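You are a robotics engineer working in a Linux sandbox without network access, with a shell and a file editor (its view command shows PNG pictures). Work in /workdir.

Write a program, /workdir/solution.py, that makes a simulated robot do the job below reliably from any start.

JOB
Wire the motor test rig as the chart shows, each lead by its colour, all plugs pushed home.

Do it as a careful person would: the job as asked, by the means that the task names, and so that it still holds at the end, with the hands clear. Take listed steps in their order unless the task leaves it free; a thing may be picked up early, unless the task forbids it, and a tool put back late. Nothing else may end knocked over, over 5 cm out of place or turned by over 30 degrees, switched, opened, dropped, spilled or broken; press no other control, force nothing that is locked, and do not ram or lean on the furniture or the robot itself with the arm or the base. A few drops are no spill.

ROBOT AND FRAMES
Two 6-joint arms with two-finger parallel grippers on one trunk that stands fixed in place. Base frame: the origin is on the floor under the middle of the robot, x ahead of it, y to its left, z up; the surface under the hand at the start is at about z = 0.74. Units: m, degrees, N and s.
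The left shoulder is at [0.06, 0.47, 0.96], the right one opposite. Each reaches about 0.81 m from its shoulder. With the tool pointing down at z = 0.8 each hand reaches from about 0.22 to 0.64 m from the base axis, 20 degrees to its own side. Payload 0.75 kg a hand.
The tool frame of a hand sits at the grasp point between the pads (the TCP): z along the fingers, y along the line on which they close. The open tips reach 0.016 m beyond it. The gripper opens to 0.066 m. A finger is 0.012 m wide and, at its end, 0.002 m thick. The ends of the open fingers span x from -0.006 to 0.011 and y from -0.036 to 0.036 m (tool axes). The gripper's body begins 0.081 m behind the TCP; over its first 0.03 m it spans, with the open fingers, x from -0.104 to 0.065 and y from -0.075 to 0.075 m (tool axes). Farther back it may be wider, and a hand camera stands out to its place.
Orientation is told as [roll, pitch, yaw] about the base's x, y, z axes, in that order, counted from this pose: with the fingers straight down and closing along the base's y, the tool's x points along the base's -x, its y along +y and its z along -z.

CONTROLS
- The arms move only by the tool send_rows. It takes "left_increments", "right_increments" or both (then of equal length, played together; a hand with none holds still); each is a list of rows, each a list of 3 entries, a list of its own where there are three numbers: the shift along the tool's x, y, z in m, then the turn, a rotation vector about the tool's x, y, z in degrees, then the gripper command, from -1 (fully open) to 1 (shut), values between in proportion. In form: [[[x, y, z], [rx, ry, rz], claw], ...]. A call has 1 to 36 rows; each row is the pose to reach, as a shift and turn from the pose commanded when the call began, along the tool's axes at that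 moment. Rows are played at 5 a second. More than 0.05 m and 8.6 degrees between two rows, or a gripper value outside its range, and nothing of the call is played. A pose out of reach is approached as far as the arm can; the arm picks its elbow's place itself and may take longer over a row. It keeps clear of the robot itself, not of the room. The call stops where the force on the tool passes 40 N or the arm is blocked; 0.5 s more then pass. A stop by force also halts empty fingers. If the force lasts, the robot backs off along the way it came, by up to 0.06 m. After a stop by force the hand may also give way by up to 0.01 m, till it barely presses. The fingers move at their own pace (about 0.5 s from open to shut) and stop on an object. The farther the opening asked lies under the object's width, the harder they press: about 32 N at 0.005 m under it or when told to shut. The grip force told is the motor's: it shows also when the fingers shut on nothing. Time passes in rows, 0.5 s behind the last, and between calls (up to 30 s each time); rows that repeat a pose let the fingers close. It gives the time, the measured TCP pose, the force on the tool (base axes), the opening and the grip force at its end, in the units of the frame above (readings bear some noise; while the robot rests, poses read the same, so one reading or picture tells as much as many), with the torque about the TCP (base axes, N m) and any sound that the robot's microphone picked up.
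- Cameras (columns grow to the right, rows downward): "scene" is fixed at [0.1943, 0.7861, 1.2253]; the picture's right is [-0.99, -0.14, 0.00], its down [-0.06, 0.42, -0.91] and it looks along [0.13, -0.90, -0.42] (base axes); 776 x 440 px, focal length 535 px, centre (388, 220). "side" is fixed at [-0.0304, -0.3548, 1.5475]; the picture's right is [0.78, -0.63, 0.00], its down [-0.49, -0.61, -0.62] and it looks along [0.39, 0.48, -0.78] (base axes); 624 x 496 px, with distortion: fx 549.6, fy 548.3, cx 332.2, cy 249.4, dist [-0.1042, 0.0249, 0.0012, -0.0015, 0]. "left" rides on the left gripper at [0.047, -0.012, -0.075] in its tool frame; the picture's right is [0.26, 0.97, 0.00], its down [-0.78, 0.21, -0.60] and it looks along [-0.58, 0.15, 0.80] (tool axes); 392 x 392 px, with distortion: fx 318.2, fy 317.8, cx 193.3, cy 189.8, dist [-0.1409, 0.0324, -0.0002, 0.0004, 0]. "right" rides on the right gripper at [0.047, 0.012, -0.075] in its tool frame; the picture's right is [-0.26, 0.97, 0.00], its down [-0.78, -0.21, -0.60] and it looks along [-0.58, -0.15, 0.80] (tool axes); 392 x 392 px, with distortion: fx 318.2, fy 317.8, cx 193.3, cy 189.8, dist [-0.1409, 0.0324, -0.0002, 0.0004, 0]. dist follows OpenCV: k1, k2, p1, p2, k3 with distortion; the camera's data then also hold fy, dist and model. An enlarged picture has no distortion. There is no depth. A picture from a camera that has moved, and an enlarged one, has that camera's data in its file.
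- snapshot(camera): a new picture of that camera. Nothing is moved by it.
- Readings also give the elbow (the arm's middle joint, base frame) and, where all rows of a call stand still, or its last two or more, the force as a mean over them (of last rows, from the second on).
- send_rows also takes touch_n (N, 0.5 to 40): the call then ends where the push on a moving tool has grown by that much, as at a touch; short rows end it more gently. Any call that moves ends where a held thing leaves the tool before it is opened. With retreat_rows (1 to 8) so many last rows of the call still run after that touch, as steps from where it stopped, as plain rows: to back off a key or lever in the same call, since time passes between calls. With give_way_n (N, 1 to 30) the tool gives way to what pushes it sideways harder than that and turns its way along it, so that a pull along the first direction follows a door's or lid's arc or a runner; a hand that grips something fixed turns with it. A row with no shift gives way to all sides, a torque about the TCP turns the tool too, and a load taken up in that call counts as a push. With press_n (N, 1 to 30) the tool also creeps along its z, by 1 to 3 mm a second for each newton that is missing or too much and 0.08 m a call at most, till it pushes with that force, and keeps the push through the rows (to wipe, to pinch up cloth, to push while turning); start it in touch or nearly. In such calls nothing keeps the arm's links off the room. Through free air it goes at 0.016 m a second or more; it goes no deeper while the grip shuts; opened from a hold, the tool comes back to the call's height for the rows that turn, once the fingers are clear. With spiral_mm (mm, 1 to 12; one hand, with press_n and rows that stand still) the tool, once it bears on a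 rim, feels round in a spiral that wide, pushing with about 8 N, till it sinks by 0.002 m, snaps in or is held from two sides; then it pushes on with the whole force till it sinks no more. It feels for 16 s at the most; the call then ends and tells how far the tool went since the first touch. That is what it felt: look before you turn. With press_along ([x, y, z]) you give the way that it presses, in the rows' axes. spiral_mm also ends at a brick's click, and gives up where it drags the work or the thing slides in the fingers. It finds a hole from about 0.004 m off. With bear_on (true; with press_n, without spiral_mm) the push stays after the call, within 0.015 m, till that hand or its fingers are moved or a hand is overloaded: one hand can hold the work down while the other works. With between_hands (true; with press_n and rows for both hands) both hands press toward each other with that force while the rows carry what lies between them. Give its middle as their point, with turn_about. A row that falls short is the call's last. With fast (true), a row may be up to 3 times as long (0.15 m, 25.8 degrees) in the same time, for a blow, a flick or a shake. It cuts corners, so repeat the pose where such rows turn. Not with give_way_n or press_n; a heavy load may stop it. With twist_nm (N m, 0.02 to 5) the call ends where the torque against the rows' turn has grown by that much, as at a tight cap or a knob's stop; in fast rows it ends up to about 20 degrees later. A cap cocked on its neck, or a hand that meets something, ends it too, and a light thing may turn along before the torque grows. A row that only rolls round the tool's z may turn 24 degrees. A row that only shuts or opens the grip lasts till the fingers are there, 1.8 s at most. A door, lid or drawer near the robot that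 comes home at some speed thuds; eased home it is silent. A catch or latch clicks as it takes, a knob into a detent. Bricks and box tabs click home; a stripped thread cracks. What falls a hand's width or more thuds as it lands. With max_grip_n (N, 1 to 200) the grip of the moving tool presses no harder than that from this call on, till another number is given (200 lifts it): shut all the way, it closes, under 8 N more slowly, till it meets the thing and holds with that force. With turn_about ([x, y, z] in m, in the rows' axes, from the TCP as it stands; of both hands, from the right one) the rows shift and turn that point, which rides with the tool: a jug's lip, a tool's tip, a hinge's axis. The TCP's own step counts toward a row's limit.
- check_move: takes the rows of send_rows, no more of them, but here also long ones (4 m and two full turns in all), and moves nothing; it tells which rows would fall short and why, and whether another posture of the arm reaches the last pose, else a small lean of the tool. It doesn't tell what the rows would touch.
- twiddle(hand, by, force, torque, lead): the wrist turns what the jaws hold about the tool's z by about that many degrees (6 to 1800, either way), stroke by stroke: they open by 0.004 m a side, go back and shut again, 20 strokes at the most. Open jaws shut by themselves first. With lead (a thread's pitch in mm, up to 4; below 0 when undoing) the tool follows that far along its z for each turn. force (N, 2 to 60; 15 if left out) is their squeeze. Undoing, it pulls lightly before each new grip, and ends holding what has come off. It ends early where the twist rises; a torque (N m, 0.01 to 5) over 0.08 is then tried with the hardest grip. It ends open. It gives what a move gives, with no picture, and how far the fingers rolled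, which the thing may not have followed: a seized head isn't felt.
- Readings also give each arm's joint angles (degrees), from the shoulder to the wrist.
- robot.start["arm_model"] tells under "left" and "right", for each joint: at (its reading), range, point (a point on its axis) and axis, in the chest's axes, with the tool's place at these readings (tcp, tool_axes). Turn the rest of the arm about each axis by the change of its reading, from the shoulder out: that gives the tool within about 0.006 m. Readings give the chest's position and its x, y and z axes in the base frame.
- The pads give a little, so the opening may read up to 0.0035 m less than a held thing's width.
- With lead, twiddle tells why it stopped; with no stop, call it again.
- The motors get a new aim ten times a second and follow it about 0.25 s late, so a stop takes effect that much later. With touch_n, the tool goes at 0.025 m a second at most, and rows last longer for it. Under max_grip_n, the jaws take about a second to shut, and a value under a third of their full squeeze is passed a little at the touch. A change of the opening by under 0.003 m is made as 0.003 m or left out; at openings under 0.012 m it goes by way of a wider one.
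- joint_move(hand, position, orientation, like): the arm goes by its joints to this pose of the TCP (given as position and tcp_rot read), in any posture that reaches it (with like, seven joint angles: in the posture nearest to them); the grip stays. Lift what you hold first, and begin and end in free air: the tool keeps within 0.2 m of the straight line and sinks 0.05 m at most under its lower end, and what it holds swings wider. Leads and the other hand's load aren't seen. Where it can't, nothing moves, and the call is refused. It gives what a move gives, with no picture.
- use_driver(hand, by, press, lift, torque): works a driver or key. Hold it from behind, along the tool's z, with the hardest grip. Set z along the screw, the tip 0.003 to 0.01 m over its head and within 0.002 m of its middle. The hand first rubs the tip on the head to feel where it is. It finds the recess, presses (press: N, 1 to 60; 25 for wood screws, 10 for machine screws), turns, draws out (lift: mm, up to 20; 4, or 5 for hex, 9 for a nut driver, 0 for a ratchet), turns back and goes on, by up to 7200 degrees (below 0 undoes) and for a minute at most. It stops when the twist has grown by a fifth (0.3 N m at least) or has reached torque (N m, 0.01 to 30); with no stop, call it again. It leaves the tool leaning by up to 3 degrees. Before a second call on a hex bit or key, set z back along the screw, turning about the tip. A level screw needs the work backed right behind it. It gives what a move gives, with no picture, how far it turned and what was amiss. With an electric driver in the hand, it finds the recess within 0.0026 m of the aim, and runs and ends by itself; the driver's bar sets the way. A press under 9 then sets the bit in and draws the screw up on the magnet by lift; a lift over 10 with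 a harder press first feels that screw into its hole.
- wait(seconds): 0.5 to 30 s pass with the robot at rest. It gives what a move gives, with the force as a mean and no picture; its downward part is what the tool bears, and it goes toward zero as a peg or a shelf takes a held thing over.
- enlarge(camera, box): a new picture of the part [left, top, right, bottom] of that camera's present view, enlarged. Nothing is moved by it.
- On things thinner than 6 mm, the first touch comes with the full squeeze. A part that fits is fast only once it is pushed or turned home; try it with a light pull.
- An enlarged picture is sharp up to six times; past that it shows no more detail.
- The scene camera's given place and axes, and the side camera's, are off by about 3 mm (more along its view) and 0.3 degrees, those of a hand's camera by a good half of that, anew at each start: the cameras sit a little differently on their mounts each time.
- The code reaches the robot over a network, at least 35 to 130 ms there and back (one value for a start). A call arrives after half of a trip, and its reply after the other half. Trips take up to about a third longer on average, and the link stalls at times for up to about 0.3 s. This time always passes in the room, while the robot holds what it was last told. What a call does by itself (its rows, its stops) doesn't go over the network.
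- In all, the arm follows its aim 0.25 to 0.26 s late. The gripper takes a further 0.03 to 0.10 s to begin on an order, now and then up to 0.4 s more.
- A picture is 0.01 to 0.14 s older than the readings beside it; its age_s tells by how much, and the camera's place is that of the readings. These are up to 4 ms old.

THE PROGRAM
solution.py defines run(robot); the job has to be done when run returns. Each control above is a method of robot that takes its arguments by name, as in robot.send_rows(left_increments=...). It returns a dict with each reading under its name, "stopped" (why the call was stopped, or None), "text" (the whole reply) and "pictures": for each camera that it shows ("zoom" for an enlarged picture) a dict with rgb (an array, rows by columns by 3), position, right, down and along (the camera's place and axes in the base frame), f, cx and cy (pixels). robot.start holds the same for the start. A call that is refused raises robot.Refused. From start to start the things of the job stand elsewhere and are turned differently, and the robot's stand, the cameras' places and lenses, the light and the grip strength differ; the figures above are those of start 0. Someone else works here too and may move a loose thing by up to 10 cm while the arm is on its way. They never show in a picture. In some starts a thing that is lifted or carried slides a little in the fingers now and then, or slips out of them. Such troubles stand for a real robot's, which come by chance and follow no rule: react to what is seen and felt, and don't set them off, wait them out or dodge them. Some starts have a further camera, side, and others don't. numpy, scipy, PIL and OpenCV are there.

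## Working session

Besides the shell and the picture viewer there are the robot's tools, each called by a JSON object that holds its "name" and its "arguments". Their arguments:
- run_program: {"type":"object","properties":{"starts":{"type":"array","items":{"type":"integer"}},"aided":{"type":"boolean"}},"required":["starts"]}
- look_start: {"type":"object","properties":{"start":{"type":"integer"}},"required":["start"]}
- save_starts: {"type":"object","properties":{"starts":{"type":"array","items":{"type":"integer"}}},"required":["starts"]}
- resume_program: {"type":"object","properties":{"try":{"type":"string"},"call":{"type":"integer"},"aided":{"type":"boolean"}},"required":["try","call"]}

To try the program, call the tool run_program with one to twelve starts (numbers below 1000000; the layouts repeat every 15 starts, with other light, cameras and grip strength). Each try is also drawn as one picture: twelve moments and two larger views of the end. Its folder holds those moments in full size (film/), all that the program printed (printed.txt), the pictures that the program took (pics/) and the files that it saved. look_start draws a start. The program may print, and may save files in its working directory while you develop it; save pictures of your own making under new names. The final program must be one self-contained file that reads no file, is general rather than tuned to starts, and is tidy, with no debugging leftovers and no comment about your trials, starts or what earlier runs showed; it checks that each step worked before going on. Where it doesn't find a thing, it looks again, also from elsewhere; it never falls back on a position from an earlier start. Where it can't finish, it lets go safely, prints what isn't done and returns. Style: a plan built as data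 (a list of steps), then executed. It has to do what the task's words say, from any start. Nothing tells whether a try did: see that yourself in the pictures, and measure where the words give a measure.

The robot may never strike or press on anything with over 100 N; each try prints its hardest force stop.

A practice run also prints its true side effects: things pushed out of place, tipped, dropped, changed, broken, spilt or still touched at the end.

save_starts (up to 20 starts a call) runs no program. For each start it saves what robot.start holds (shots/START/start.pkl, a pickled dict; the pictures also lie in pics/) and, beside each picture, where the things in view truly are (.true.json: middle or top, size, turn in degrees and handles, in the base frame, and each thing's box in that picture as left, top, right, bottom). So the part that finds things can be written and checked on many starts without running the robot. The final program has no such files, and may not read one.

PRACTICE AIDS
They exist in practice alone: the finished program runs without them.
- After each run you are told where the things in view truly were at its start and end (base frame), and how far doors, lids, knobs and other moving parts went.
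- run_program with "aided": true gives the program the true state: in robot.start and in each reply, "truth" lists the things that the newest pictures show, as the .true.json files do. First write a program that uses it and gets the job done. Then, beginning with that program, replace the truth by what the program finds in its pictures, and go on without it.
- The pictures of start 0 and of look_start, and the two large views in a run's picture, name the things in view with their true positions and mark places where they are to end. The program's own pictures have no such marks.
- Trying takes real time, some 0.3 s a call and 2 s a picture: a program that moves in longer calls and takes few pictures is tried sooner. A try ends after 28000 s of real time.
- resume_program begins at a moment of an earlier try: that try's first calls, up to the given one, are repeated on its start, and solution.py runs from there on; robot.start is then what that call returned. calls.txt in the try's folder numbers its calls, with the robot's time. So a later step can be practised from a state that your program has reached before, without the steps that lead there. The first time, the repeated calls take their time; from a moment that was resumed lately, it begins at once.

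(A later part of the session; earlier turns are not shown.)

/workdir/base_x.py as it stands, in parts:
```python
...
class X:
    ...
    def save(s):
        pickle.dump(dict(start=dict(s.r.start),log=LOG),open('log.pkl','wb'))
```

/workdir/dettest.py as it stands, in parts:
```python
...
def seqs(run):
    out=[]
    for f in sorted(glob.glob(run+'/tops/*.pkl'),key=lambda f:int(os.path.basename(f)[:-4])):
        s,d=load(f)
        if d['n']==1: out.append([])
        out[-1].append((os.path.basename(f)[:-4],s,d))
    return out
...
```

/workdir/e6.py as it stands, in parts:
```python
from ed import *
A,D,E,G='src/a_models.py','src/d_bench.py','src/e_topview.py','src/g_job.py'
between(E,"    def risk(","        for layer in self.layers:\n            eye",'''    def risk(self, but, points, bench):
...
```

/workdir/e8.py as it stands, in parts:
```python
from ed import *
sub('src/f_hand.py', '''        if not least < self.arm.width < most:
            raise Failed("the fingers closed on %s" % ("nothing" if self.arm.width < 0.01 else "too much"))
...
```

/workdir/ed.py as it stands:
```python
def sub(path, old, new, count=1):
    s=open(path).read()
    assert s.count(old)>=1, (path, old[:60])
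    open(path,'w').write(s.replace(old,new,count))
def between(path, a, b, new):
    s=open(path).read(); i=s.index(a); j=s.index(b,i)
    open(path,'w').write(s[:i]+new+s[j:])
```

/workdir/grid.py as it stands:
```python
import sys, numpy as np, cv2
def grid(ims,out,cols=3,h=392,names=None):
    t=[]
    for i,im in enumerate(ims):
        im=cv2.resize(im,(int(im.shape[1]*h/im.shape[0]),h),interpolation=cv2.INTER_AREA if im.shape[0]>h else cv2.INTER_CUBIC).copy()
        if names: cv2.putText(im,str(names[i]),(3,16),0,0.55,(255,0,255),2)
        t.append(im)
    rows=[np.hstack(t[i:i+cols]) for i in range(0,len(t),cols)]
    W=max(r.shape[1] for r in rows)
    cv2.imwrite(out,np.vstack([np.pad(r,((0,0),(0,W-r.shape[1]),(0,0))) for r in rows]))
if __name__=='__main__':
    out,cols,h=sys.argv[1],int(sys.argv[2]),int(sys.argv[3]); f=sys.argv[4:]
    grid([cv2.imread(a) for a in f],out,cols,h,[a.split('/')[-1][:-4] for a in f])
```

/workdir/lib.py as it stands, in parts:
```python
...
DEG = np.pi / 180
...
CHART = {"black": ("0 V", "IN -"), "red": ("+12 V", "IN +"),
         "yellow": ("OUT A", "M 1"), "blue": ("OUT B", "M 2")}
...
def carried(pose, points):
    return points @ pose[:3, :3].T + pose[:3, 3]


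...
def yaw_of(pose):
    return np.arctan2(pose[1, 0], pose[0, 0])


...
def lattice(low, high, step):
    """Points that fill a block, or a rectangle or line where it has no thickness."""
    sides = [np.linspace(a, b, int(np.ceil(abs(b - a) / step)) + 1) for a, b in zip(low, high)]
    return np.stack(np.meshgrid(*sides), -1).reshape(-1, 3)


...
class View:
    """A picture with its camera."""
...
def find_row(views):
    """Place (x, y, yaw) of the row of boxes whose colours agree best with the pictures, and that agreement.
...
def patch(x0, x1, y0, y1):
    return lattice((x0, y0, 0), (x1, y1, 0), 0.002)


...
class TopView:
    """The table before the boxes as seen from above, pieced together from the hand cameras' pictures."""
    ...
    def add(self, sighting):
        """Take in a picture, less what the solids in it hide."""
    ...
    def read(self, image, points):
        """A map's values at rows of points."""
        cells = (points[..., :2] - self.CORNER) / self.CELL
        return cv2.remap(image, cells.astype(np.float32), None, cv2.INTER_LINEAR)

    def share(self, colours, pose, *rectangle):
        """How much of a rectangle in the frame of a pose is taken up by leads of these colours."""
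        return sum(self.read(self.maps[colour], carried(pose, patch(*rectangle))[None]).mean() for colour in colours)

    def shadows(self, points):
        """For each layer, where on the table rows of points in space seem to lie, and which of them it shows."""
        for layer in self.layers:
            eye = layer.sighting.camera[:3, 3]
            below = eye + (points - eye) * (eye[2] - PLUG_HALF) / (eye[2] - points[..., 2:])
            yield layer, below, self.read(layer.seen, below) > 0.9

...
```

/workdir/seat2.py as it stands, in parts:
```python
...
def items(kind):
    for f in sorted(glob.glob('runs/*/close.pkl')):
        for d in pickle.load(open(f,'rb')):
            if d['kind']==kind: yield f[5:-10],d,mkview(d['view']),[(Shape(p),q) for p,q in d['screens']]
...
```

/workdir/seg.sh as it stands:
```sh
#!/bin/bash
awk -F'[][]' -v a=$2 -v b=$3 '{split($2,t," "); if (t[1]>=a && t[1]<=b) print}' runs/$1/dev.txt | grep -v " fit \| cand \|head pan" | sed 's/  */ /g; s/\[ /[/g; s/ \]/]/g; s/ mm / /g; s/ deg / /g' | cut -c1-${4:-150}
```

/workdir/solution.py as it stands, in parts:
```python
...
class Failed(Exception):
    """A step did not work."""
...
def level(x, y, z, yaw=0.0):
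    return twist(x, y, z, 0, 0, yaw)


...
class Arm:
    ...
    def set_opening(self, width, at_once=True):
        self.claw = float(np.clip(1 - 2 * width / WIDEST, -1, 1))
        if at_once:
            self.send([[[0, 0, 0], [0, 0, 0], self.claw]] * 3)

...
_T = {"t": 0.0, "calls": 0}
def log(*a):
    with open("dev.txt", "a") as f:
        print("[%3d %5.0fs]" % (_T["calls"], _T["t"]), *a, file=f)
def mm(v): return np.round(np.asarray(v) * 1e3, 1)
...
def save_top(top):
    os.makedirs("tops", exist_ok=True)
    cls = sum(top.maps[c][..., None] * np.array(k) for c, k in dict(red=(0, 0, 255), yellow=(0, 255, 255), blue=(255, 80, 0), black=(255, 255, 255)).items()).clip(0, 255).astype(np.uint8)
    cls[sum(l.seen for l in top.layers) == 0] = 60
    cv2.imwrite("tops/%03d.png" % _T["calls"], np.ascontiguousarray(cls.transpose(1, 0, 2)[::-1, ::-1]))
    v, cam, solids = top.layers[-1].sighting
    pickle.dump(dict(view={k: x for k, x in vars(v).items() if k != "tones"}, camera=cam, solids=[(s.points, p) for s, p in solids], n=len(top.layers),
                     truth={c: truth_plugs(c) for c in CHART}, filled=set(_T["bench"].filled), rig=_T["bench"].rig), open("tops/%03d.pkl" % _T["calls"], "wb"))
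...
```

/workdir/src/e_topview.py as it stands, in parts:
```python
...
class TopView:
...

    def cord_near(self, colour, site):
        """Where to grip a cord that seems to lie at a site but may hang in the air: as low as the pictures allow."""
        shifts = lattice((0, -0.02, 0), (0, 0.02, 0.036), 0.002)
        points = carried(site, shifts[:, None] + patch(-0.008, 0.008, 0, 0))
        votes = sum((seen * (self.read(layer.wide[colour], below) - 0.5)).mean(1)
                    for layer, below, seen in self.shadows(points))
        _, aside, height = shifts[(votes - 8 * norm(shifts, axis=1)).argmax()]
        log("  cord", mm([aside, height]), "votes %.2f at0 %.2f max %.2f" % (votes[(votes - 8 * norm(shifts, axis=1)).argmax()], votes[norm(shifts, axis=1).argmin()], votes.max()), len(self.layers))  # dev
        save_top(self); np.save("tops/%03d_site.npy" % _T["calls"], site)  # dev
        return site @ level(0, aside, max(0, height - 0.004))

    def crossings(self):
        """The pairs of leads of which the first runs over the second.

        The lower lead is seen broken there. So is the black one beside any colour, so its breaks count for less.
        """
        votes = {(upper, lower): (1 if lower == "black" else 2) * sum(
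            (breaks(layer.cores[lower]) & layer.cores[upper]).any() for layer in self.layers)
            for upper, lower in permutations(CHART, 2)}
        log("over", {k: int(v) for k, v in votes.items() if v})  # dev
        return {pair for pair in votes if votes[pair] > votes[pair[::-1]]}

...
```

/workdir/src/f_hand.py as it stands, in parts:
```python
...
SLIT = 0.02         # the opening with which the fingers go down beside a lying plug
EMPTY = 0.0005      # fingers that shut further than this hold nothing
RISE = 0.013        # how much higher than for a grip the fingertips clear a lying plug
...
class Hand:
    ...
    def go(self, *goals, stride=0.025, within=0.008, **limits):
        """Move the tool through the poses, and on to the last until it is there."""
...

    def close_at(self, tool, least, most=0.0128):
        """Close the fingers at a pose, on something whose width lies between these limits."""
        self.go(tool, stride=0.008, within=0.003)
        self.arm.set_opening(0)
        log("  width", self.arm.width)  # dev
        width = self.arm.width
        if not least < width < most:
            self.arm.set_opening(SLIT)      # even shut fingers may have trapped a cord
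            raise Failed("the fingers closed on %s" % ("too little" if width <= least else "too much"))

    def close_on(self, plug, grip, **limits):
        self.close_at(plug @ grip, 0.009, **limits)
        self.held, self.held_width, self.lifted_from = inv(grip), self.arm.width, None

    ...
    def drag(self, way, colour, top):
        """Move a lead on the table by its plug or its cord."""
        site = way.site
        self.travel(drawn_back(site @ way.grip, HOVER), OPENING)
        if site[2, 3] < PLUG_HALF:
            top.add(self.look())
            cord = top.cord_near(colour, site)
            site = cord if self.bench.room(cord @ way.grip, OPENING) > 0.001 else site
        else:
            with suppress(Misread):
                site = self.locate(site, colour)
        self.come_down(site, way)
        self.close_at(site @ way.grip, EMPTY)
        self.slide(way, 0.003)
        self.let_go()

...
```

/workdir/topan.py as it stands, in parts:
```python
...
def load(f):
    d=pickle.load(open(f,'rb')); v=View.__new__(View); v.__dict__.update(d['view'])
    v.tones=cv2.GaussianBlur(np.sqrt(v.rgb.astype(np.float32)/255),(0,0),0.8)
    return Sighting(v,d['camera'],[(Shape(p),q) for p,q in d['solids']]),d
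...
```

```bash
cd /workdir && for r in 142 172 157 163; do echo "## $r"; grep -E "  cord|choose drag|width 0.00" runs/032_start$r/dev.txt | cut -c1-150 | sed 's/  */ /g' | head -40; done; ./seg.sh 032_start142 335 375 150 | grep -v choose | head -40
```

```text
## 142
[166 242s] choose drag [-105.9 182.5] -7 ('6.0 r[0.0, 0.0, 0.0] left tilt 10 along -39', [0.0, 0.0], [-24.0, 24.0])
[168 251s] cord [0. 0.] votes 1.50 at0 1.50 max 1.50 4
[174 260s] width 0.0015
[403 633s] choose drag [-67.3 57.2] 74 ('-5.4 r[0.0, 0.0, 4.8] right tilt 10 along -122', [0.0, 0.0], [0.0, -72.0])
[406 645s] cord [4. 6.] votes 1.98 at0 1.00 max 2.00 6
[423 678s] choose drag [-68.4 56.1] 88 ('-7.3 r[0.0, 0.0, 6.5] right tilt 5 along -122', [0.0, 0.0], [24.0, -72.0])
[425 686s] cord [4. 8.] votes 1.00 at0 0.00 max 1.00 4
[442 719s] choose drag [-68.2 56.9] 87 ('-5.3 r[0.0, 0.0, 0.3] right tilt 10 along -53', [0.0, 0.0], [-72.0, -24.0])
[444 728s] cord [ 6. 12.] votes 1.50 at0 0.49 max 1.50 4
[451 738s] width 0.0004
[497 809s] choose drag [-66.5 56.9] 89 ('-7.0 r[0.0, 0.0, 0.4] right tilt 10 along -53', [0.0, 0.0], [-72.0, -24.0])
[499 818s] cord [ 8. 14.] votes 1.49 at0 0.50 max 1.50 4
[506 828s] width 0.0004
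[520 856s] choose drag [-65.9 54.8] 84 ('-6.7 r[0.0, 0.0, 7.7] right tilt 10 along -122', [0.0, 0.0], [24.0, -72.0])
[522 863s] cord [ 6. 10.] votes 1.00 at0 0.00 max 1.00 4
[528 872s] width 0.0004
[539 896s] choose drag [-65.7 55. ] 80 ('-10.2 r[0.0, 0.0, 7.6] right tilt 10 along -123', [0.0, 0.0], [12.0, -72.0])
[541 903s] cord [2. 0.] votes 0.96 at0 0.12 max 1.00 4
[558 936s] choose drag [-65.5 55. ] 85 ('-8.7 r[0.0, 0.0, 6.8] right tilt 20 along -122', [0.0, 0.0], [24.0, -72.0])
[560 945s] cord [4. 8.] votes 0.99 at0 0.00 max 1.00 4
[577 980s] choose drag [-66.2 56.1] 89 ('-7.0 r[0.0, 0.0, 6.5] right tilt 25 along -121', [0.0, 0.0], [24.0, -72.0])
[579 988s] cord [4. 6.] votes 0.99 at0 0.00 max 1.00 4
[596 1021s] choose drag [-65.9 55.2] 86 ('-10.4 r[0.0, 0.0, 6.5] right tilt 5 along -122', [0.0, 0.0], [24.0, -72.0])
[598 1030s] cord [4. 8.] votes 0.99 at0 0.00 max 1.00 4
[667 1150s] choose drag [-68. 56.] 87 ('-11.7 r[0.0, 0.0, 6.7] right tilt 10 along -122', [0.0, 0.0], [24.0, -72.0])
[669 1158s] cord [4. 6.] votes 1.00 at0 0.04 max 1.00 4
[686 1192s] choose drag [-63.2 54.2] 85 ('-10.7 r[0.0, 0.0, 8.9] right tilt 10 along -122', [0.0, 0.0], [12.0, -72.0])
[688 1200s] cord [4. 8.] votes 1.00 at0 0.09 max 1.00 4
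[706 1234s] choose drag [-63.2 55.1] 85 ('-12.6 r[0.0, 0.0, 7.6] right tilt 20 along -122', [0.0, 0.0], [24.0, -72.0])
[708 1244s] cord [ 6. 10.] votes 1.00 at0 0.00 max 1.00 4
[725 1278s] choose drag [-63. 53.9] 86 ('-11.4 r[0.0, 0.0, 11.1] right tilt 5 along -122', [0.0, 0.0], [12.0, -72.0])
[727 1287s] cord [ 6. 10.] votes 0.99 at0 0.00 max 1.00 4
[743 1319s] choose drag [-63.2 57.4] 88 ('-10.1 r[0.0, 0.0, 6.8] right tilt 5 along -122', [0.0, 0.0], [12.0, -72.0])
[745 1328s] cord [ 6. 10.] votes 0.99 at0 0.00 max 1.00 4
[798 1409s] choose drag [-63.1 56.8] 86 ('-11.3 r[0.0, 0.0, 9.3] right tilt 20 along -122', [0.0, 0.0], [24.0, -72.0])
[800 1418s] cord [ 6. 12.] votes 1.00 at0 0.00 max 1.00 4
[806 1428s] width 0.0004
[818 1455s] choose drag [-63.5 57. ] 90 ('-8.2 r[0.0, 0.0, 6.5] right tilt 10 along -121', [0.0, 0.0], [0.0, -72.0])
[820 1463s] cord [ 6. 12.] votes 1.00 at0 0.00 max 1.00 4
[825 1471s] width 0.0004
## 172
[336 532s] choose drag [-72.1 58.2] 77 ('-10.3 r[4.6, 0.0, 4.0] right tilt 10 along -122', [0.0, 0.0], [0.0, -72.0])
[338 546s] cord [4. 6.] votes 2.00 at0 1.00 max 2.00 6
[355 578s] choose drag [-71.1 51.6] 85 ('-6.8 r[0.0, 0.0, 6.5] right tilt 10 along -122', [0.0, 0.0], [12.0, -72.0])
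[357 587s] cord [2. 2.] votes 1.00 at0 0.60 max 1.00 4
[375 621s] choose drag [-69.3 56.7] 85 ('-5.8 r[0.0, 0.0, 0.0] right tilt 10 along -53', [0.0, 0.0], [-72.0, -24.0])
[377 628s] cord [ 6. 12.] votes 1.48 at0 0.50 max 1.50 4
[385 639s] width 0.0004
[431 708s] choose drag [-69.1 59.7] 89 ('-7.3 r[0.0, 0.0, 6.5] right tilt 10 along -122', [0.0, 0.0], [0.0, -72.0])
[433 715s] cord [ 8. 14.] votes 1.00 at0 0.00 max 1.00 4
[440 724s] width 0.0007
[454 753s] choose drag [-90.4 -13.3] -123 ('-9.4 r[14.0, 0.0, 0.0] right tilt -10 along -0', [0.0, 0.0], [-36.0, 0.0])
## 157
[323 505s] choose drag [-70.7 57.7] 80 ('-3.8 r[0.0, 0.0, 4.0] right tilt 10 along -123', [0.0, 0.0], [12.0, -72.0])
[325 516s] cord [ 6. 10.] votes 2.00 at0 1.00 max 2.00 6
[331 525s] width 0.0006
[347 555s] choose drag [-97.9 -15.7] -112 ('3.2 r[0.9, 0.0, 0.0] right tilt -25 along -0', [0.0, 0.0], [-24.0, 12.0])
## 163
[176 296s] choose drag [-117.9 73.1] 38 ('3.5 r[0.0, 0.0, 0.0] right tilt 10 along -39', [0.0, 0.0], [-12.0, -72.0])
[178 317s] cord [0. 0.] votes 1.50 at0 1.50 max 1.50 4
[184 326s] width 0.0015
[217 387s] choose drag [-149.5 41.2] 79 ('0.9 r[0.0, 0.0, 4.0] right tilt 10 along -53', [0.0, 0.0], [36.0, -24.0])
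[219 407s] cord [0. 0.] votes 2.00 at0 2.00 max 2.00 4
[226 417s] width 0.0019
[441 769s] choose drag [-116.2 -48.3] 55 ('-2.0 r[0.0, 0.0, 4.0] right tilt 10 along -94', [0.0, 0.0], [48.0, -48.0])
[443 779s] cord [0. 0.] votes 1.89 at0 1.89 max 1.89 4
[449 788s] width 0.0022
[459 807s] choose drag [-150. -87.8] 83 ('3.0 r[0.3, 0.0, 0.4] right tilt -10 along -53', [0.0, 0.0], [12.0, 60.0])
[461 822s] cord [0. 0.] votes 1.50 at0 1.50 max 1.50 4
[467 830s] width 0.0015
[335 509s] held 0.99 [0. -0. -0.] [0.1 -0.1 -0.] 
[335 509s] tip [-4.2 -0.3 -1.] [0. 0.2 0.2] True True
[336 511s] go right [-39.3 -182.9 47.9] miss [1. 0.1 -0.3] [-0. -0.2 -0.2] [43. 33. 104. -46. 26. 79.] [-2.5 -2.4 1.8]
[337 512s] press 3 [4.1 -0.3 0.5] [-0.3 0.2 0.] [-3.6 -0.6 0.5] 0.0106 False
[338 514s] press 6 [6.1 -0.4 0.6] [-0.3 -0.1 -0.2] [-7.1 -2.3 0.7] 0.0106 False
[339 516s] press 10 [10.2 -0.5 0.7] [-0.2 -0.1 -0.1] [-4.4 0.7 -3.1] 0.0106 False
[340 517s] press 14 [12.5 -0.3 0.6] [-0.3 -0. 0.] [-12.2 0.1 0.2] 0.0106 False
[341 519s] TEXT ['heard: snap']
[341 519s] press 18 [17.5 -0.6 0.7] [-0.2 -0.3 -0.1] [-13.8 0. -3.2] 0.0106 True
[342 521s] press 9.0 [17.7 -0.4 0.5] [-0.4 0. -0.2] [-15.1 -3.6 3.6] 0.0106 True
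[343 523s] press 0.5 [17.6 -0.2 -0.] [-0.4 0.2 -0.2] [-7. -5.3 5.3] 0.0106 True
[345 526s] go right [-51.9 -181.6 101.2] miss [0.8 -0.4 2.] [0.3 -0.5 0.2] [44. 25. 105. -39. 33. 73.] [2.6 1.7 -1.1]
[345 526s] === connect blue ['OUT B', 'M 2']
[346 530s] go right [-170. -25.6 170.] miss [1.8 2.1 -5.1] [0.2 0.5 -0.6] [55. 39. 59. 5. 86. 55.] [-3.2 -3.8 -0.8]
[349 538s] go left [-190. 65.6 170.] miss [-0.6 -4.5 3.7] [-1. -0.4 -0.] [54. 34. 70. 10. 83. 54.] [-2. 3.5 0.3]
[352 545s] go right [-120. -64.4 170.] miss [-0.6 5. 1.5] [0.6 0.2 -0.2] [48. 40. 59. 4. 87. 48.] [-2.3 -4.3 -0.2]
[353 545s] --> M 2
[354 553s] go right [-134.1 4.6 79.2] miss [-0.5 1.8 4.] [0.4 -0.4 0.3] [59. 59. 41. -10. 86. 134.] [0.2 2. 0.5]
[356 553s] lying 0.97 [1.5 -0.3 -1.1] [0. 0. 0.2] z 4.9 
[358 557s] go right [-129.6 -5.7 32.] miss [2.2 -4. -0.3] [-0. 0.1 -0.3] [59. 61. 46. -10. 78. 134.] [-0.5 -0.3 -0.2]
[359 558s] go right [-129.6 -5.7 32.] miss [2. -1.5 3.] [0. 0. -0.3] [59. 61. 47. -10. 78. 134.] [2.9 5.5 3.6]
[360 559s] go right [-129.6 -5.7 32.] miss [0.7 4.7 2.8] [0.7 -0.5 0.4] [58. 60. 48. -10. 78. 134.] [-0.5 -0.4 -0.1]
[363 561s] lying 0.98 [-0.4 -2.9 0.1] [0. 0. -1.3] z 5.0 
[364 563s] go right [-129.8 -8.5 19.1] miss [-0.7 1.6 1.6] [0.4 -0.1 -0.1] [58. 61. 48. -10. 77. 135.] [0.3 1.2 3.2]
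[365 564s] width 0.011
[366 565s] go right [-128.6 -9.8 21.3] miss [1.8 1.9 3.4] [0.5 -0.4 0.2] [58. 61. 48. -10. 77. 136.] [2.7 2.5 -1.6]
[367 569s] go right [-140.6 -21.8 47.3] miss [-0.4 2.2 4.1] [0.4 -0.3 0.3] [59. 55. 57. -11. 75. 136.] [0.8 0.1 -1.6]
[368 569s] held 0.94 [-0.6 -0.1 1.4] [0.1 -3.2 1.] 
[369 584s] go right [-64.1 -226.8 46.6] miss [0. -3.9 -3.] [-1.2 -0.1 -0.1] [34. 31. 101. -7. 41. 38.] [-3.3 -1.5 1.4]
[371 584s] held 0.95 [-0.3 -0. 0.5] [-0. 0. -0.6] 
[371 584s] tip [-26.5 4.1 2.7] [1.2 0.3 -0.5] True True
[372 586s] go right [-50.8 -226.9 46.] miss [0.6 0.5 -0.3] [-0.1 0.1 -0.4] [33. 33. 98. -8. 42. 37.] [-2.1 -1.2 -0.1]
[374 586s] held 0.93 [-0.2 0. 0.3] [-0. 0.3 -0.2] 
[374 586s] tip [-13.7 -0.1 0.1] [0.1 0.2 0.2] True True
[375 588s] go right [-41.7 -227. 45.7] miss [-0.7 -0.7 0.2] [0.1 0.1 -0.1] [32. 34. 96. -8. 43. 37.] [-2.3 -2. 0.5]
```

```bash
cd /workdir && cat > cordtest.py <<'EOF'
from dettest import *
builtins.mm=lambda v:np.round(np.asarray(v)*1e3,1)
ims=[];names=[]
for run in sys.argv[1:]:
  for seq in seqs(run):
    n=seq[-1][0]; f=run+'/tops/%s_site.npy'%n
    if not os.path.exists(f) or len(ims)>=24: continue
    if '142' in run and int(n)>530: continue
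    top=TopView()
    for _,s,d in seq: top.add(s)
    site=np.load(f)
    c=max(CHART,key=lambda c:top.share([c],site,-.006,.006,0,0))
    shifts = lattice((0, -0.02, -0.01), (0, 0.02, 0.05), 0.002)
    points = carried(site, shifts[:, None] + patch(-0.008, 0.008, 0, 0))
    votes = sum((seen * (top.read(layer.wide[c], below) - 0.5)).mean(1) for layer, below, seen in top.shadows(points))
    V=votes.reshape(21,-1).T[::-1]
    im=cv2.resize(np.clip(255*(1+(V-V.max())/1.5),0,255).astype(np.uint8),(210,V.shape[0]*10),interpolation=0)
    im=cv2.cvtColor(im,cv2.COLOR_GRAY2BGR); y0=V.shape[0]*10-55; cv2.line(im,(0,y0),(210,y0),(0,255,0)); cv2.line(im,(105,0),(105,400),(0,255,0))
    ims+= [s.view.rgb[...,::-1],im]; names+=[run[-3:]+':'+n,c]
grid(ims,'v/a.png',8,200,names)
EOF
python3 cordtest.py runs/032_start142 runs/032_start157 runs/032_start163
```

```text
(no output)
```

View /workdir/v/a.png

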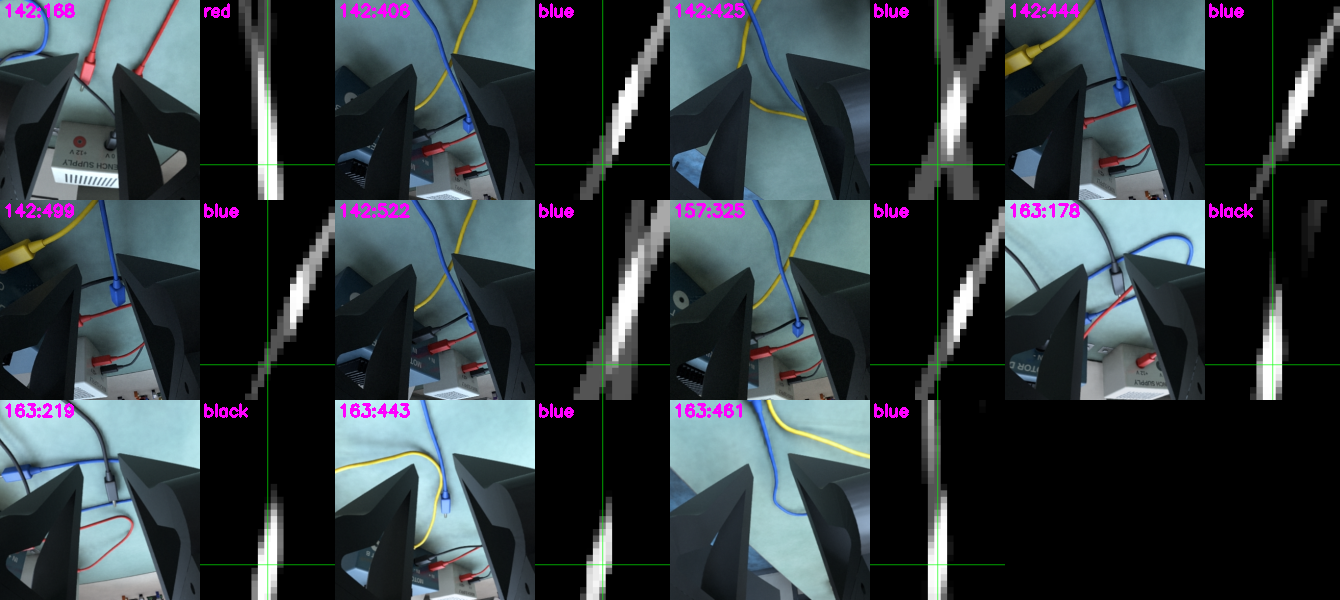

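```bash
cd /workdir && python3 - <<'EOF'
import pickle,glob,collections
C=collections.Counter()
for r in glob.glob('runs/03[12]_*')+glob.glob('runs/029_*'):
    L=pickle.load(open(r+'/log.pkl','rb'))['log']
    for n,k,o in L:
        for s in('left','right'):
            rows=k.get(s+'_increments')
            if rows and len(rows)>5 and rows[-1][2]==1 and o[s+'_width']<.001: C[o[s+'_width']]+=1
print(C)
EOF
cat > e10.py <<'EOF'
from ed import *
t='src/e_topview.py'
between(t,'    def cord_near(','    def crossings(','''    def cord_near(self, colour, site):
        """Where to grip a cord that seems to lie at a site, but may hang above and beside it."""
        shifts = lattice((0, -0.02, 0), (0, 0.02, 0.046), 0.002)
        points = carried(site, shifts[:, None] + patch(-0.008, 0.008, 0, 0))
        votes = sum((seen * (self.read(layer.wide[colour], below) - 0.5)).mean(1)
                    for layer, below, seen in self.shadows(points))
        likely = shifts[votes > votes.max() - 0.15]
        lying = likely[likely[:, 2] == 0]
        _, aside, height = np.median(lying if len(lying) else likely, 0)
        log("  cord", mm([aside, height]), "votes %.2f" % votes.max(), len(self.layers))  # dev
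        save_top(self); np.save("tops/%03d_site.npy" % _T["calls"], site)  # dev
        return site @ level(0, aside, max(0, height - 0.005))

''')
h='src/f_hand.py'
between(h,'    def close_at(','    def close_on(','''    def close_at(self, tools, least, most=0.0128):
        """Close the fingers on something whose width lies between these limits, at the first pose that has it."""
        for tool in tools:
            self.go(tool, stride=0.008, within=0.003)
            self.arm.set_opening(0)
            log("  width", self.arm.width)  # dev
            if self.arm.width >= most:
                raise Failed("the fingers closed on too much")
            if self.arm.width > least:
                return
            self.arm.set_opening(SLIT)      # even shut fingers trap a cord that is higher up between them
        raise Failed("the fingers closed on too little")

''')
sub(h,'self.close_at(plug @ grip, 0.009, **limits)','self.close_at([plug @ grip], 0.009, **limits)')
sub(h,'self.close_at(site @ way.grip, EMPTY)','self.close_at([level(0, 0, rise) @ site @ way.grip for rise in (0, 0.011, 0.022)], EMPTY)')
sub(h,'EMPTY = 0.0005 ','EMPTY = 0.0003 ')
EOF
python3 e10.py && ./build.sh /dev/null && cp solution.py v/solution_033_dev.py
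```

```text
Counter({0.0: 122, 0.0006: 1, 0.0007: 1})
```

{"name": "run_program", "arguments": {"starts": [142,172,127,187]}}

```text
start 142: the program ran to its end; ended at 742 s after 431 calls; force stops 0; side effects: none; picture: runs/033_start142/film.png
truly, at the start (base frame, m): black test lead middle [0.327, 0.051, 0.743]; black banana plug middle [0.411, 0.104, 0.746], turned -74.0 degrees; black banana plug middle [0.425, 0.052, 0.746], turned -73.0 degrees; red test lead middle [0.319, 0.209, 0.743]; red banana plug middle [0.417, 0.223, 0.746], turned -98.0 degrees; red banana plug middle [0.41, 0.171, 0.746], turned -98.0 degrees; yellow test lead middle [0.317, -0.251, 0.743]; yellow banana plug middle [0.402, -0.2, 0.746], turned -75.0 degrees; yellow banana plug middle [0.416, -0.25, 0.746], turned -75.0 degrees; blue test lead middle [0.343, 0.013, 0.744]; blue banana plug middle [0.439, -0.016, 0.746], turned -123.0 degrees; blue banana plug middle [0.409, -0.059, 0.746], turned -120.0 degrees; wiring chart middle [0.705, -0.032, 0.873], turned -92.0 degrees
truly, at the end (base frame, m): black test lead middle [0.43, 0.105, 0.759]; black banana plug middle [0.5, 0.217, 0.774], turned -90.0 degrees; black banana plug middle [0.5, 0.014, 0.774], turned -90.0 degrees; red test lead middle [0.41, 0.114, 0.758]; red banana plug middle [0.5, 0.173, 0.774], turned -90.0 degrees; red banana plug middle [0.5, 0.056, 0.774], turned -90.0 degrees; yellow test lead middle [0.415, -0.112, 0.758]; yellow banana plug middle [0.5, -0.034, 0.774], turned -90.0 degrees; yellow banana plug middle [0.5, -0.193, 0.774], turned -90.0 degrees; blue test lead middle [0.416, -0.156, 0.758]; capacitor block middle [0.412, -0.55, 0.766], turned -90.0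 degrees; transistor block middle [0.482, -0.498, 0.766], turned -90.0 degrees; lamp block middle [0.412, -0.602, 0.768], turned -90.0 degrees; block holder middle [0.447, -0.55, 0.748], turned -90.0 degrees; yellow resistor block middle [0.482, -0.602, 0.765], turned -90.0 degrees

start 172: the program ran to its end; ended at 733 s after 445 calls; force stops 0; side effects: none; picture: runs/033_start172/film.png
truly, at the start (base frame, m): black test lead middle [0.327, 0.051, 0.743]; black banana plug middle [0.411, 0.103, 0.746], turned -74.0 degrees; black banana plug middle [0.425, 0.052, 0.746], turned -73.0 degrees; red test lead middle [0.319, 0.209, 0.743]; red banana plug middle [0.417, 0.223, 0.746], turned -98.0 degrees; red banana plug middle [0.41, 0.171, 0.746], turned -98.0 degrees; yellow test lead middle [0.317, -0.251, 0.743]; yellow banana plug middle [0.402, -0.2, 0.746], turned -75.0 degrees; yellow banana plug middle [0.416, -0.25, 0.746], turned -75.0 degrees; blue test lead middle [0.343, 0.013, 0.744]; blue banana plug middle [0.439, -0.016, 0.746], turned -123.0 degrees; blue banana plug middle [0.409, -0.059, 0.746], turned -120.0 degrees
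truly, at the end (base frame, m): black test lead middle [0.425, 0.114, 0.759]; black banana plug middle [0.5, 0.217, 0.774], turned -89.0 degrees; black banana plug middle [0.5, 0.014, 0.774], turned -90.0 degrees; red test lead middle [0.41, 0.115, 0.759]; red banana plug middle [0.5, 0.173, 0.774], turned -90.0 degrees; red banana plug middle [0.5, 0.056, 0.774], turned -90.0 degrees; yellow test lead middle [0.415, -0.112, 0.758]; yellow banana plug middle [0.5, -0.034, 0.774], turned -90.0 degrees; yellow banana plug middle [0.5, -0.193, 0.774], turned -90.0 degrees; blue test lead middle [0.416, -0.152, 0.759]; blue banana plug middle [0.5, -0.076, 0.774], turned -90.0 degrees; blue banana plug middle [0.5, -0.237, 0.774], turned -90.0 degrees; transistor block middle [0.482, -0.498, 0.766], turned -90.0 degrees; block holder middle [0.447, -0.55, 0.748], turned -90.0 degrees
Step connect blue: the fingers closed on too little.

start 127: the program ran to its end; ended at 717 s after 436 calls; force stops 0; side effects: none; picture: runs/033_start127/film.png
truly, at the start (base frame, m): black test lead middle [0.327, 0.051, 0.743]; black banana plug middle [0.411, 0.103, 0.746], turned -74.0 degrees; black banana plug middle [0.425, 0.052, 0.746], turned -73.0 degrees; red test lead middle [0.319, 0.209, 0.743]; red banana plug middle [0.417, 0.223, 0.746], turned -98.0 degrees; red banana plug middle [0.41, 0.171, 0.746], turned -98.0 degrees; yellow test lead middle [0.317, -0.251, 0.743]; yellow banana plug middle [0.402, -0.2, 0.746], turned -75.0 degrees; yellow banana plug middle [0.416, -0.25, 0.746], turned -75.0 degrees; blue test lead middle [0.343, 0.013, 0.744]; blue banana plug middle [0.439, -0.016, 0.746], turned -123.0 degrees; blue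 banana plug middle [0.409, -0.059, 0.746], turned -120.0 degrees; blue resistor block middle [0.412, -0.498, 0.765], turned -90.0 degrees; transistor block middle [0.482, -0.498, 0.766], turned -90.0 degrees; wiring chart middle [0.705, -0.032, 0.873], turned -92.0 degrees; capacitor block middle [0.412, -0.55, 0.766], turned -90.0 degrees
truly, at the end (base frame, m): black test lead middle [0.432, 0.102, 0.76]; black banana plug middle [0.5, 0.217, 0.774], turned -90.0 degrees; black banana plug middle [0.5, 0.014, 0.774], turned -90.0 degrees; red test lead middle [0.41, 0.114, 0.758]; red banana plug middle [0.5, 0.173, 0.774], turned -90.0 degrees; red banana plug middle [0.5, 0.056, 0.774], turned -90.0 degrees; yellow test lead middle [0.415, -0.113, 0.758]; yellow banana plug middle [0.5, -0.034, 0.774], turned -90.0 degrees; yellow banana plug middle [0.5, -0.193, 0.774], turned -90.0 degrees; blue test lead middle [0.416, -0.156, 0.759]; blue banana plug middle [0.5, -0.076, 0.774], turned -90.0 degrees; blue banana plug middle [0.5, -0.237, 0.774], turned -90.0 degrees; blue resistor block middle [0.412, -0.498, 0.765], turned -90.0 degrees; capacitor block middle [0.412, -0.55, 0.766], turned -90.0 degrees; transistor block middle [0.482, -0.498, 0.766], turned -90.0 degrees; lamp block middle [0.412, -0.602, 0.768], turned -90.0 degrees
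Step inspect M 1: the plug in M 1 stood out and was pushed again.

start 187: the program ran to its end; ended at 774 s after 463 calls; force stops 0; side effects: none; picture: runs/033_start187/film.png
truly, at the start (base frame, m): black test lead middle [0.327, 0.051, 0.743]; black banana plug middle [0.411, 0.103, 0.746], turned -74.0 degrees; black banana plug middle [0.425, 0.052, 0.746], turned -73.0 degrees; red test lead middle [0.319, 0.209, 0.743]; red banana plug middle [0.417, 0.223, 0.746], turned -98.0 degrees; red banana plug middle [0.41, 0.171, 0.746], turned -98.0 degrees; yellow test lead middle [0.317, -0.251, 0.743]; yellow banana plug middle [0.402, -0.2, 0.746], turned -75.0 degrees; yellow banana plug middle [0.416, -0.25, 0.746], turned -75.0 degrees; blue test lead middle [0.343, 0.013, 0.744]; blue banana plug middle [0.439, -0.016, 0.746], turned -123.0 degrees; blue banana plug middle [0.409, -0.059, 0.746], turned -120.0 degrees; wiring chart middle [0.705, -0.032, 0.873], turned -92.0 degrees; blue resistor block middle [0.412, -0.498, 0.765], turned -90.0 degrees
truly, at the end (base frame, m): black test lead middle [0.432, 0.102, 0.76]; black banana plug middle [0.5, 0.217, 0.774], turned -90.0 degrees; black banana plug middle [0.5, 0.014, 0.774], turned -90.0 degrees; red test lead middle [0.41, 0.114, 0.758]; red banana plug middle [0.5, 0.173, 0.774], turned -90.0 degrees; red banana plug middle [0.5, 0.056, 0.774], turned -90.0 degrees; yellow test lead middle [0.415, -0.113, 0.757]; yellow banana plug middle [0.5, -0.034, 0.774], turned -90.0 degrees; yellow banana plug middle [0.5, -0.193, 0.774], turned -90.0 degrees; blue test lead middle [0.416, -0.156, 0.759]; blue banana plug middle [0.5, -0.076, 0.774], turned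 -90.0 degrees; blue banana plug middle [0.5, -0.237, 0.774], turned -90.0 degrees; blue resistor block middle [0.412, -0.498, 0.765], turned -90.0 degrees; capacitor block middle [0.412, -0.55, 0.766], turned -90.0 degrees; transistor block middle [0.482, -0.498, 0.766], turned -90.0 degrees; lamp block middle [0.412, -0.602, 0.768], turned -90.0 degrees
Step calibrate 1: the left hand does not see the boxes.
Step calibrate 1: the left hand does not see the boxes.
Step calibrate 1: the left hand does not see the boxes.
```

```bash
cd /workdir && for r in 142 172 127 187; do echo "## $r"; grep -E "  cord|width 0.00|FAILED|row " runs/033_start$r/dev.txt | cut -c1-150 | sed 's/  */ /g' | head -20; done; grep seated runs/033_start142/dev.txt | cut -c1-110; grep -h "] row " runs/0[23]*/dev.txt | awk '{print $(NF-2)}' | cut -c1-4 | sort -n | tr '\n' ' '; head -30 runs/033_start187/dev.txt | cut -c1-140; python3 grid.py v/a.png 2 400 $(ls runs/033_start187/pics/*_s*.png | head -4)
```

```text
## 142
[ 6 5s] row [ 0.519 -0.008 -0.0087] 0.5964653789997101 [True, True]
[326 560s] cord [ 8. 18.] votes 2.00 6
[332 569s] width 0.0011
## 172
[ 6 5s] row [ 0.516 -0.017 0. ] 0.7274421900510788 [True, True]
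[159 256s] cord [0. 0.] votes 2.00 4
[165 265s] width 0.0018
[357 595s] cord [0. 0.] votes 2.50 6
[372 617s] FAILED connect ['blue'] the fingers closed on too little
## 127
[ 6 5s] row [ 0.513 -0.008 0.0087] 0.4071430014446378 [True, True]
[329 538s] cord [ 8. 18.] votes 2.00 6
[335 548s] width 0.0012
[412 680s] FAILED inspect ['M 1'] the plug in M 1 stood out and was pushed again
## 187
[ 6 5s] row [ 0.525 -0.002 -0.2094] 0.43344517424702644 [True, True]
[ 10 14s] FAILED calibrate [1] the left hand does not see the boxes
[ 16 26s] FAILED calibrate [1] the left hand does not see the boxes
[ 21 38s] FAILED calibrate [1] the left hand does not see the boxes
[ 36 59s] row [ 0.501 -0.008 0.1222] 0.2480863705277443 [True, True]
[363 606s] cord [ 8. 18.] votes 2.00 6
[369 616s] width 0.0013
[407   706s]   seated M 2 0.94 [-0.6  0.1 -0.1] mm [ 2.   0.5 -0.2] deg blue 
[410   709s]   seated M 1 1.00 [-0.4  0.1  0. ] mm [ 0.9 -0.3 -0.1] deg yellow 
[413   713s]   seated OUT B 0.97 [-0.1  0.1  0. ] mm [ 1.2  0.  -0.2] deg blue 
[416   716s]   seated OUT A 0.95 [-0.5  0.   0. ] mm [ 1.1 -0.4  0.1] deg yellow 
[419   719s]   seated IN - 0.94 [-0.4 -0.1  0. ] mm [ 1.6 -0.5  0.3] deg black 
[423   729s]   seated IN + 0.93 [-0.1  0.1  0.1] mm [-2.5 -0.3 -0.4] deg red 
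[427   734s]   seated +12 V 0.92 [0.2 0.2 0.1] mm [-0.8 -0.2 -0.2] deg red 
[430   737s]   seated 0 V 0.71 [-0.1 -0.   0. ] mm [ 2.8 -0.4  0.1] deg black 
-0.0 0.06 0.17 0.18 0.18 0.24 0.25 0.27 0.28 0.31 0.40 0.40 0.43 0.46 0.49 0.49 0.51 0.53 0.53 0.55 0.55 0.55 0.55 0.58 0.58 0.58 0.59 0.59 0.59 0.59 0.59 0.59 0.59 0.59 0.60 0.60 0.61 0.61 0.61 0.62 0.63 0.63 0.63 0.64 0.65 0.65 0.65 0.65 0.65 0.65 0.66 0.66 0.68 0.68 0.69 0.70 0.70 0.72 0.72 0.72 0.72 0.72 0.72 0.73 0.73 0.73 0.73 0.73 [  6     5s] row [ 0.525  -0.002  -0.2094] 0.43344517424702644 [True, True]
[  7    11s]    go left [-140.  205.  130.] miss [ 1.1 -2.2  4.4] mm [-0.4 -0.6 -0.1] deg [ 38.  14. 114. -21.  31.  42.] [-1.9  2.4  1.4]
[  8    11s]    fit 008_001_box 0.54 of 123 
[  9    14s]    go left [-150.   90.  120.] miss [-1.1  0.4  2. ] mm [-0.6 -0.2  0.4] deg [ 52.  22. 107. -31.  29.  54.] [-0.8  2.1  0.8]
[ 10    14s]    fit 010_002_box 0.41 of 292 
[ 10    14s] FAILED calibrate [1] the left hand does not see the boxes
[ 12    22s]    go left [-140.  205.  130.] miss [ 3.3 -2.8  7.3] mm [-0.7 -1.  -0.1] deg [ 38.  15. 115. -22.  31.  42.] [-1.6  3.2  0.8]
[ 13    23s]    go left [-140.  205.  130.] miss [0.5 0.5 0.7] mm [ 0.2 -0.3 -0.2] deg [ 38.  14. 114. -21.  31.  42.] [ 0.1  0.  -3.1]
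[ 14    23s]    fit 014_003_box 0.49 of 193 
[ 15    26s]    go left [-150.   90.  120.] miss [ 0.3 -0.2  0.1] mm [-0.5  0.3  0.2] deg [ 52.  21. 107. -32.  29.  55.] [-0.9  2.4  0.1]
[ 16    26s]    fit 016_004_box 0.48 of 270 
[ 16    26s] FAILED calibrate [1] the left hand does not see the boxes
[ 18    34s]    go left [-140.  205.  130.] miss [ 1.9 -3.3  6.6] mm [-0.7 -0.9 -0.3] deg [ 38.  15. 114. -22.  31.  43.] [-2.2  1.6  0.2]
[ 19    34s]    fit 019_005_box 0.53 of 120 
[ 20    38s]    go left [-150.   90.  120.] miss [ 0.5 -1.   0.9] mm [-0.3  0.   0.2] deg [ 52.  21. 107. -32.  29.  55.] [-2.2  2.7  0.1]
[ 21    38s]    fit 021_006_box 0.41 of 275 
[ 21    38s] FAILED calibrate [1] the left hand does not see the boxes
[ 36    59s] row [ 0.501  -0.008   0.1222] 0.2480863705277443 [True, True]
[ 37    64s]    go left [-140.  205.  130.] miss [ 0.7 -3.   6.3] mm [-1.  -0.3 -0.1] deg [ 57.  14. 116. -33.  45.  87.] [-1.6  1.6  0.2]
[ 38    64s]    fit 038_007_box 0.90 of 160 
[ 39    67s]    go left [-89.7 184.   70. ] miss [ 0.3 -0.8  1.5] mm [-0.1 -0.5 -0.4] deg [ 48.  27. 111. -45.  31.  89.] [-2.1  1.9  0.5]
[ 40    67s]    fit 040_008_box 0.91 of 223 
[ 41    69s]    go left [-150.   90.  120.] miss [1.9 0.2 8.9] mm [-1.1 -0.   0.4] deg [ 61.  26. 101. -36.  40.  79.] [-0.3  0.  -1. ]
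[ 42    70s]    go left [-150.   90.  120.] miss [-1.1 -0.6 -2.4] mm [ 0.   0.2 -0.1] deg [ 61.  24. 101. -35.  40.  78.] [-0.1 -0.5 -2.3]
[ 43    70s]    fit 043_009_box 0.92 of 221 
[ 44    71s]    go left [-110.   40.   70.] miss [-1.  -1.6 -1.3] mm [-0.1  0.1 -0.3] deg [ 61.  42.  81. -39.  47.  88.] [-2.5  3.1  1.1]
[ 45    71s]    fit 045_010_box 0.89 of 221 
[ 47    78s]    go right [-139.6 -203.4  130. ] miss [0.4 1.3 4.7] mm [ 0.6 -0.3 -0. ] deg [ 48.  12. 118. -31.  37.  70.] [-1.4 -1.9  0.5]
[ 48    78s]    fit 048_011_box 0.96 of 179 
[ 49    80s]    go right [ -90.5 -183.    70. ] miss [-0.8  0.5  2.3] mm [ 0.5 -0.3 -0.1] deg [ 47.  26. 113. -50.  28.  87.] [-1.6 -2.2  0.
```

View /workdir/v/a.png

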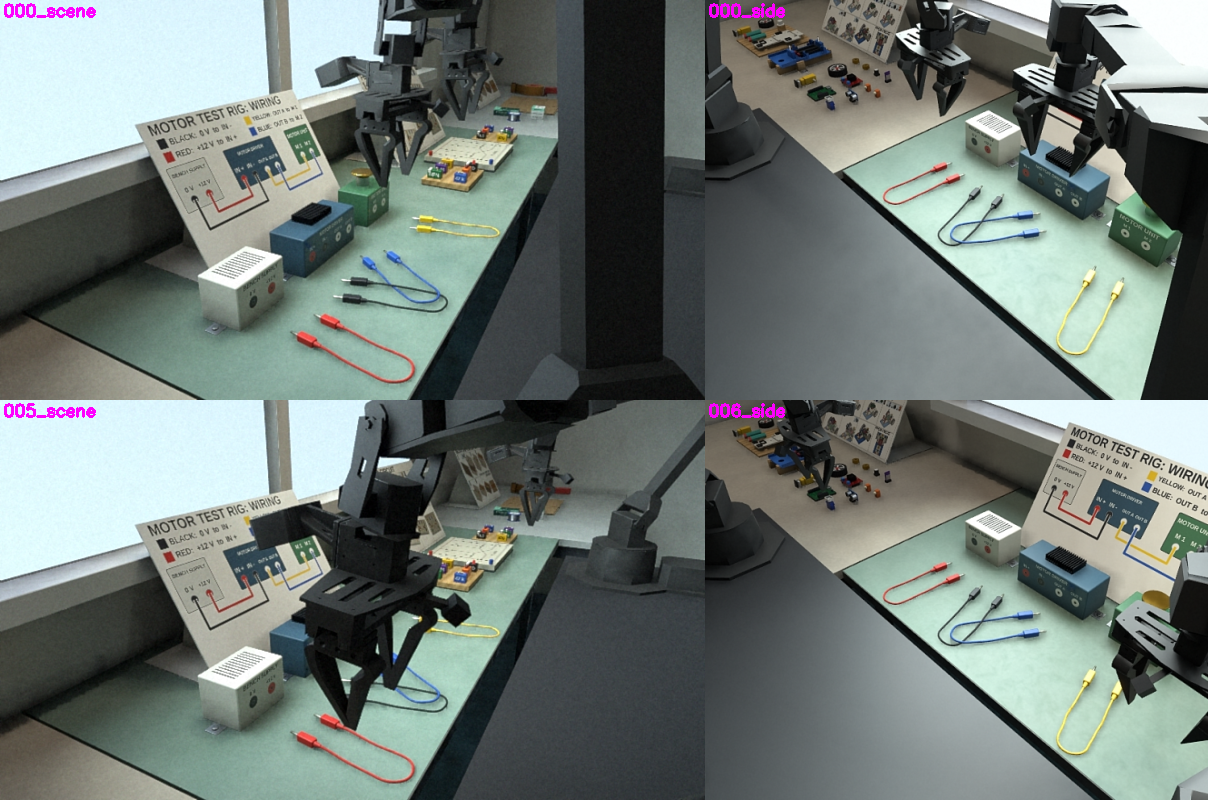

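```bash
cd /workdir && ls shots | tr '\n' ' '; echo; cat runs/033_start187/pics/005_scene.json | head -c 700; echo; grep -H "] row " runs/0[123]*/dev.txt | sed 's/runs\///; s/\/dev.txt//; s/\[ *[0-9]* *[0-9]*s\] row//; s/[][]/ /g' | awk '{ if ($4>0.04||$4<-0.04||$5<0.35) print $1,$2,$3,$4*57.3,$5}'; cat trow.py | head -30
```

```text
0 1 10 11 12 13 14 15 16 17 18 19 2 3 4 5 6 7 8 9 
{"position": [0.0883, 0.6853, 1.1785], "right": [-0.8799, -0.4752, 0.0], "down": [-0.173, 0.3204, -0.9314], "along": [0.4426, -0.8195, -0.3641], "f": 531.5, "cx": 388.0, "cy": 220.0, "age_s": 0.096}
017_start9: 0.492 0.001 -2.49828 0.6636288373853455
021_start2: 0.525 -0.014 -3.00252 0.6883879494202276
021_start4: 0.48 0.058 -2.49828 0.6149707177595739
022_start9: 0.492 0.001 -2.49828 0.6636491083541667
023_start1: 0.714 0.061 25 0.3652692871600524
023_start14: 0.519 -0.026 -0.49851 0.3074071051358772
024_start1: 0.45 0.154 -7.50057 0.25267995673943483
024_start10: 0.498 -0.014 5.5008 0.1839894912985786
024_start10: 0.501 -0.014 5.00229 0.18507752081967851
024_start10: 0.504 -0.014 11.5001 0.17739522876600572
024_start12: 0.471 0.079 -1.00275 0.3123001763667817
024_start14: 0.522 -0.071 -1.00275 0.2710482873271542
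024_start2: 0.525 -0.014 -2.49828 0.6878517475823773
024_start2: 0.576 -0.002 -26.0027 0.2807203192007506
025_start113: 0.486 -0.008 -4.49805 0.6540655568242073
026_start131: 0.486 -0.062 -5.5008 0.4966317340731621
028_start140: 0.483 0.148 -3.99954 0.6381931006908417
029_start144: 0.489 -0.014 -5.99931 0.49623536691069603
033_start187: 0.525 -0.002 -11.9986 0.43344517424702644
033_start187: 0.501 -0.008 7.00206 0.2480863705277443
from lib import *
import pickle,time
from grid import grid
np.set_printoptions(precision=4,suppress=True,linewidth=160)
ims=[]
for i in range(20):
    s=pickle.load(open(f'shots/{i}/start.pkl','rb')); V={c:View(p) for c,p in s['pictures'].items()}
    t=time.time(); out=[]
    for cs in (['scene','side','left','right'],['scene','left','right'],['scene'],['side'],['left','right']):
        p,sc=find_row([V[c] for c in cs]); out.append(f'{p[0]:.3f} {p[1]:6.3f} {p[2]/DEG:5.1f} ({sc:.2f})')
        if len(cs)==4: P=p
    print(i,' | '.join(out),round(time.time()-t,1))
```

```bash
cd /workdir && cat > rowtest.py <<'EOF'
import sys,glob,json,pickle,os,time,builtins
from lib import *
builtins.log=lambda *a:None
def pic(f):
    d=json.load(open(f[:-4]+'.json')); d['rgb']=cv2.imread(f)[...,::-1].copy(); return View(d)
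def data():
    seen={}
    for run in sorted(glob.glob('runs/02[3-9]_*')+glob.glob('runs/03*_*')):
        t=sorted(glob.glob(run+'/tops/*.pkl'))
        if t and os.path.exists(run+'/pics/000_scene.png'): seen[int(run.split('start')[1])]=(run,t[-1])
    for k,(run,t) in sorted(seen.items()):
        rig=pickle.load(open(t,'rb'))['rig']
        fs=[]
        for c in('scene','side'):
            fs+=sorted(glob.glob(run+'/pics/*_%s.png'%c))[:2]
        yield k,fs,np.array([rig[0,3],rig[1,3],yaw_of(rig)])
def one(a):
    k,fs,true=a; t=time.time()
    row,score=find_row([(pic(f),[]) for f in fs])
    return k,len(fs),np.round((row-true)*(1e3,1e3,1/DEG),1),round(score,2),round(time.time()-t,1)
if __name__=='__main__':
    from multiprocessing import Pool
    R=Pool(2).map(one,list(data()))
    E=np.abs([r[2] for r in R]); print(len(R),np.percentile(E,[50,90,100],axis=0).round(1).tolist(),'time',np.mean([r[4] for r in R]).round(1),'scores',np.percentile([r[3] for r in R],[0,10,50]))
    for r in sorted(R,key=lambda r:-norm(r[2]*(1,1,5)))[:8]: print(*r)
EOF
OMP_NUM_THREADS=1 python3 rowtest.py
```

```text
30 [[6.4, 4.6, 1.0], [17.1, 11.6, 4.3], [28.8, 40.6, 12.0]] time 2.7 scores [0.41  0.497 0.625]
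187 4 [ 15.4   7.5 -12. ] 0.43 2.7
144 4 [28.8 -2.8 -6. ] 0.5 2.8
135 4 [  4.2 -40.6   0.1] 0.63 2.8
131 4 [17.  -4.4 -5.8] 0.5 2.6
140 4 [22.   7.4 -4.1] 0.64 2.8
113 4 [18.3  5.6 -4.1] 0.65 2.7
143 4 [  1.1 -25.    0.4] 0.65 2.6
145 4 [ 14.4 -11.4  -1.7] 0.47 2.6
```

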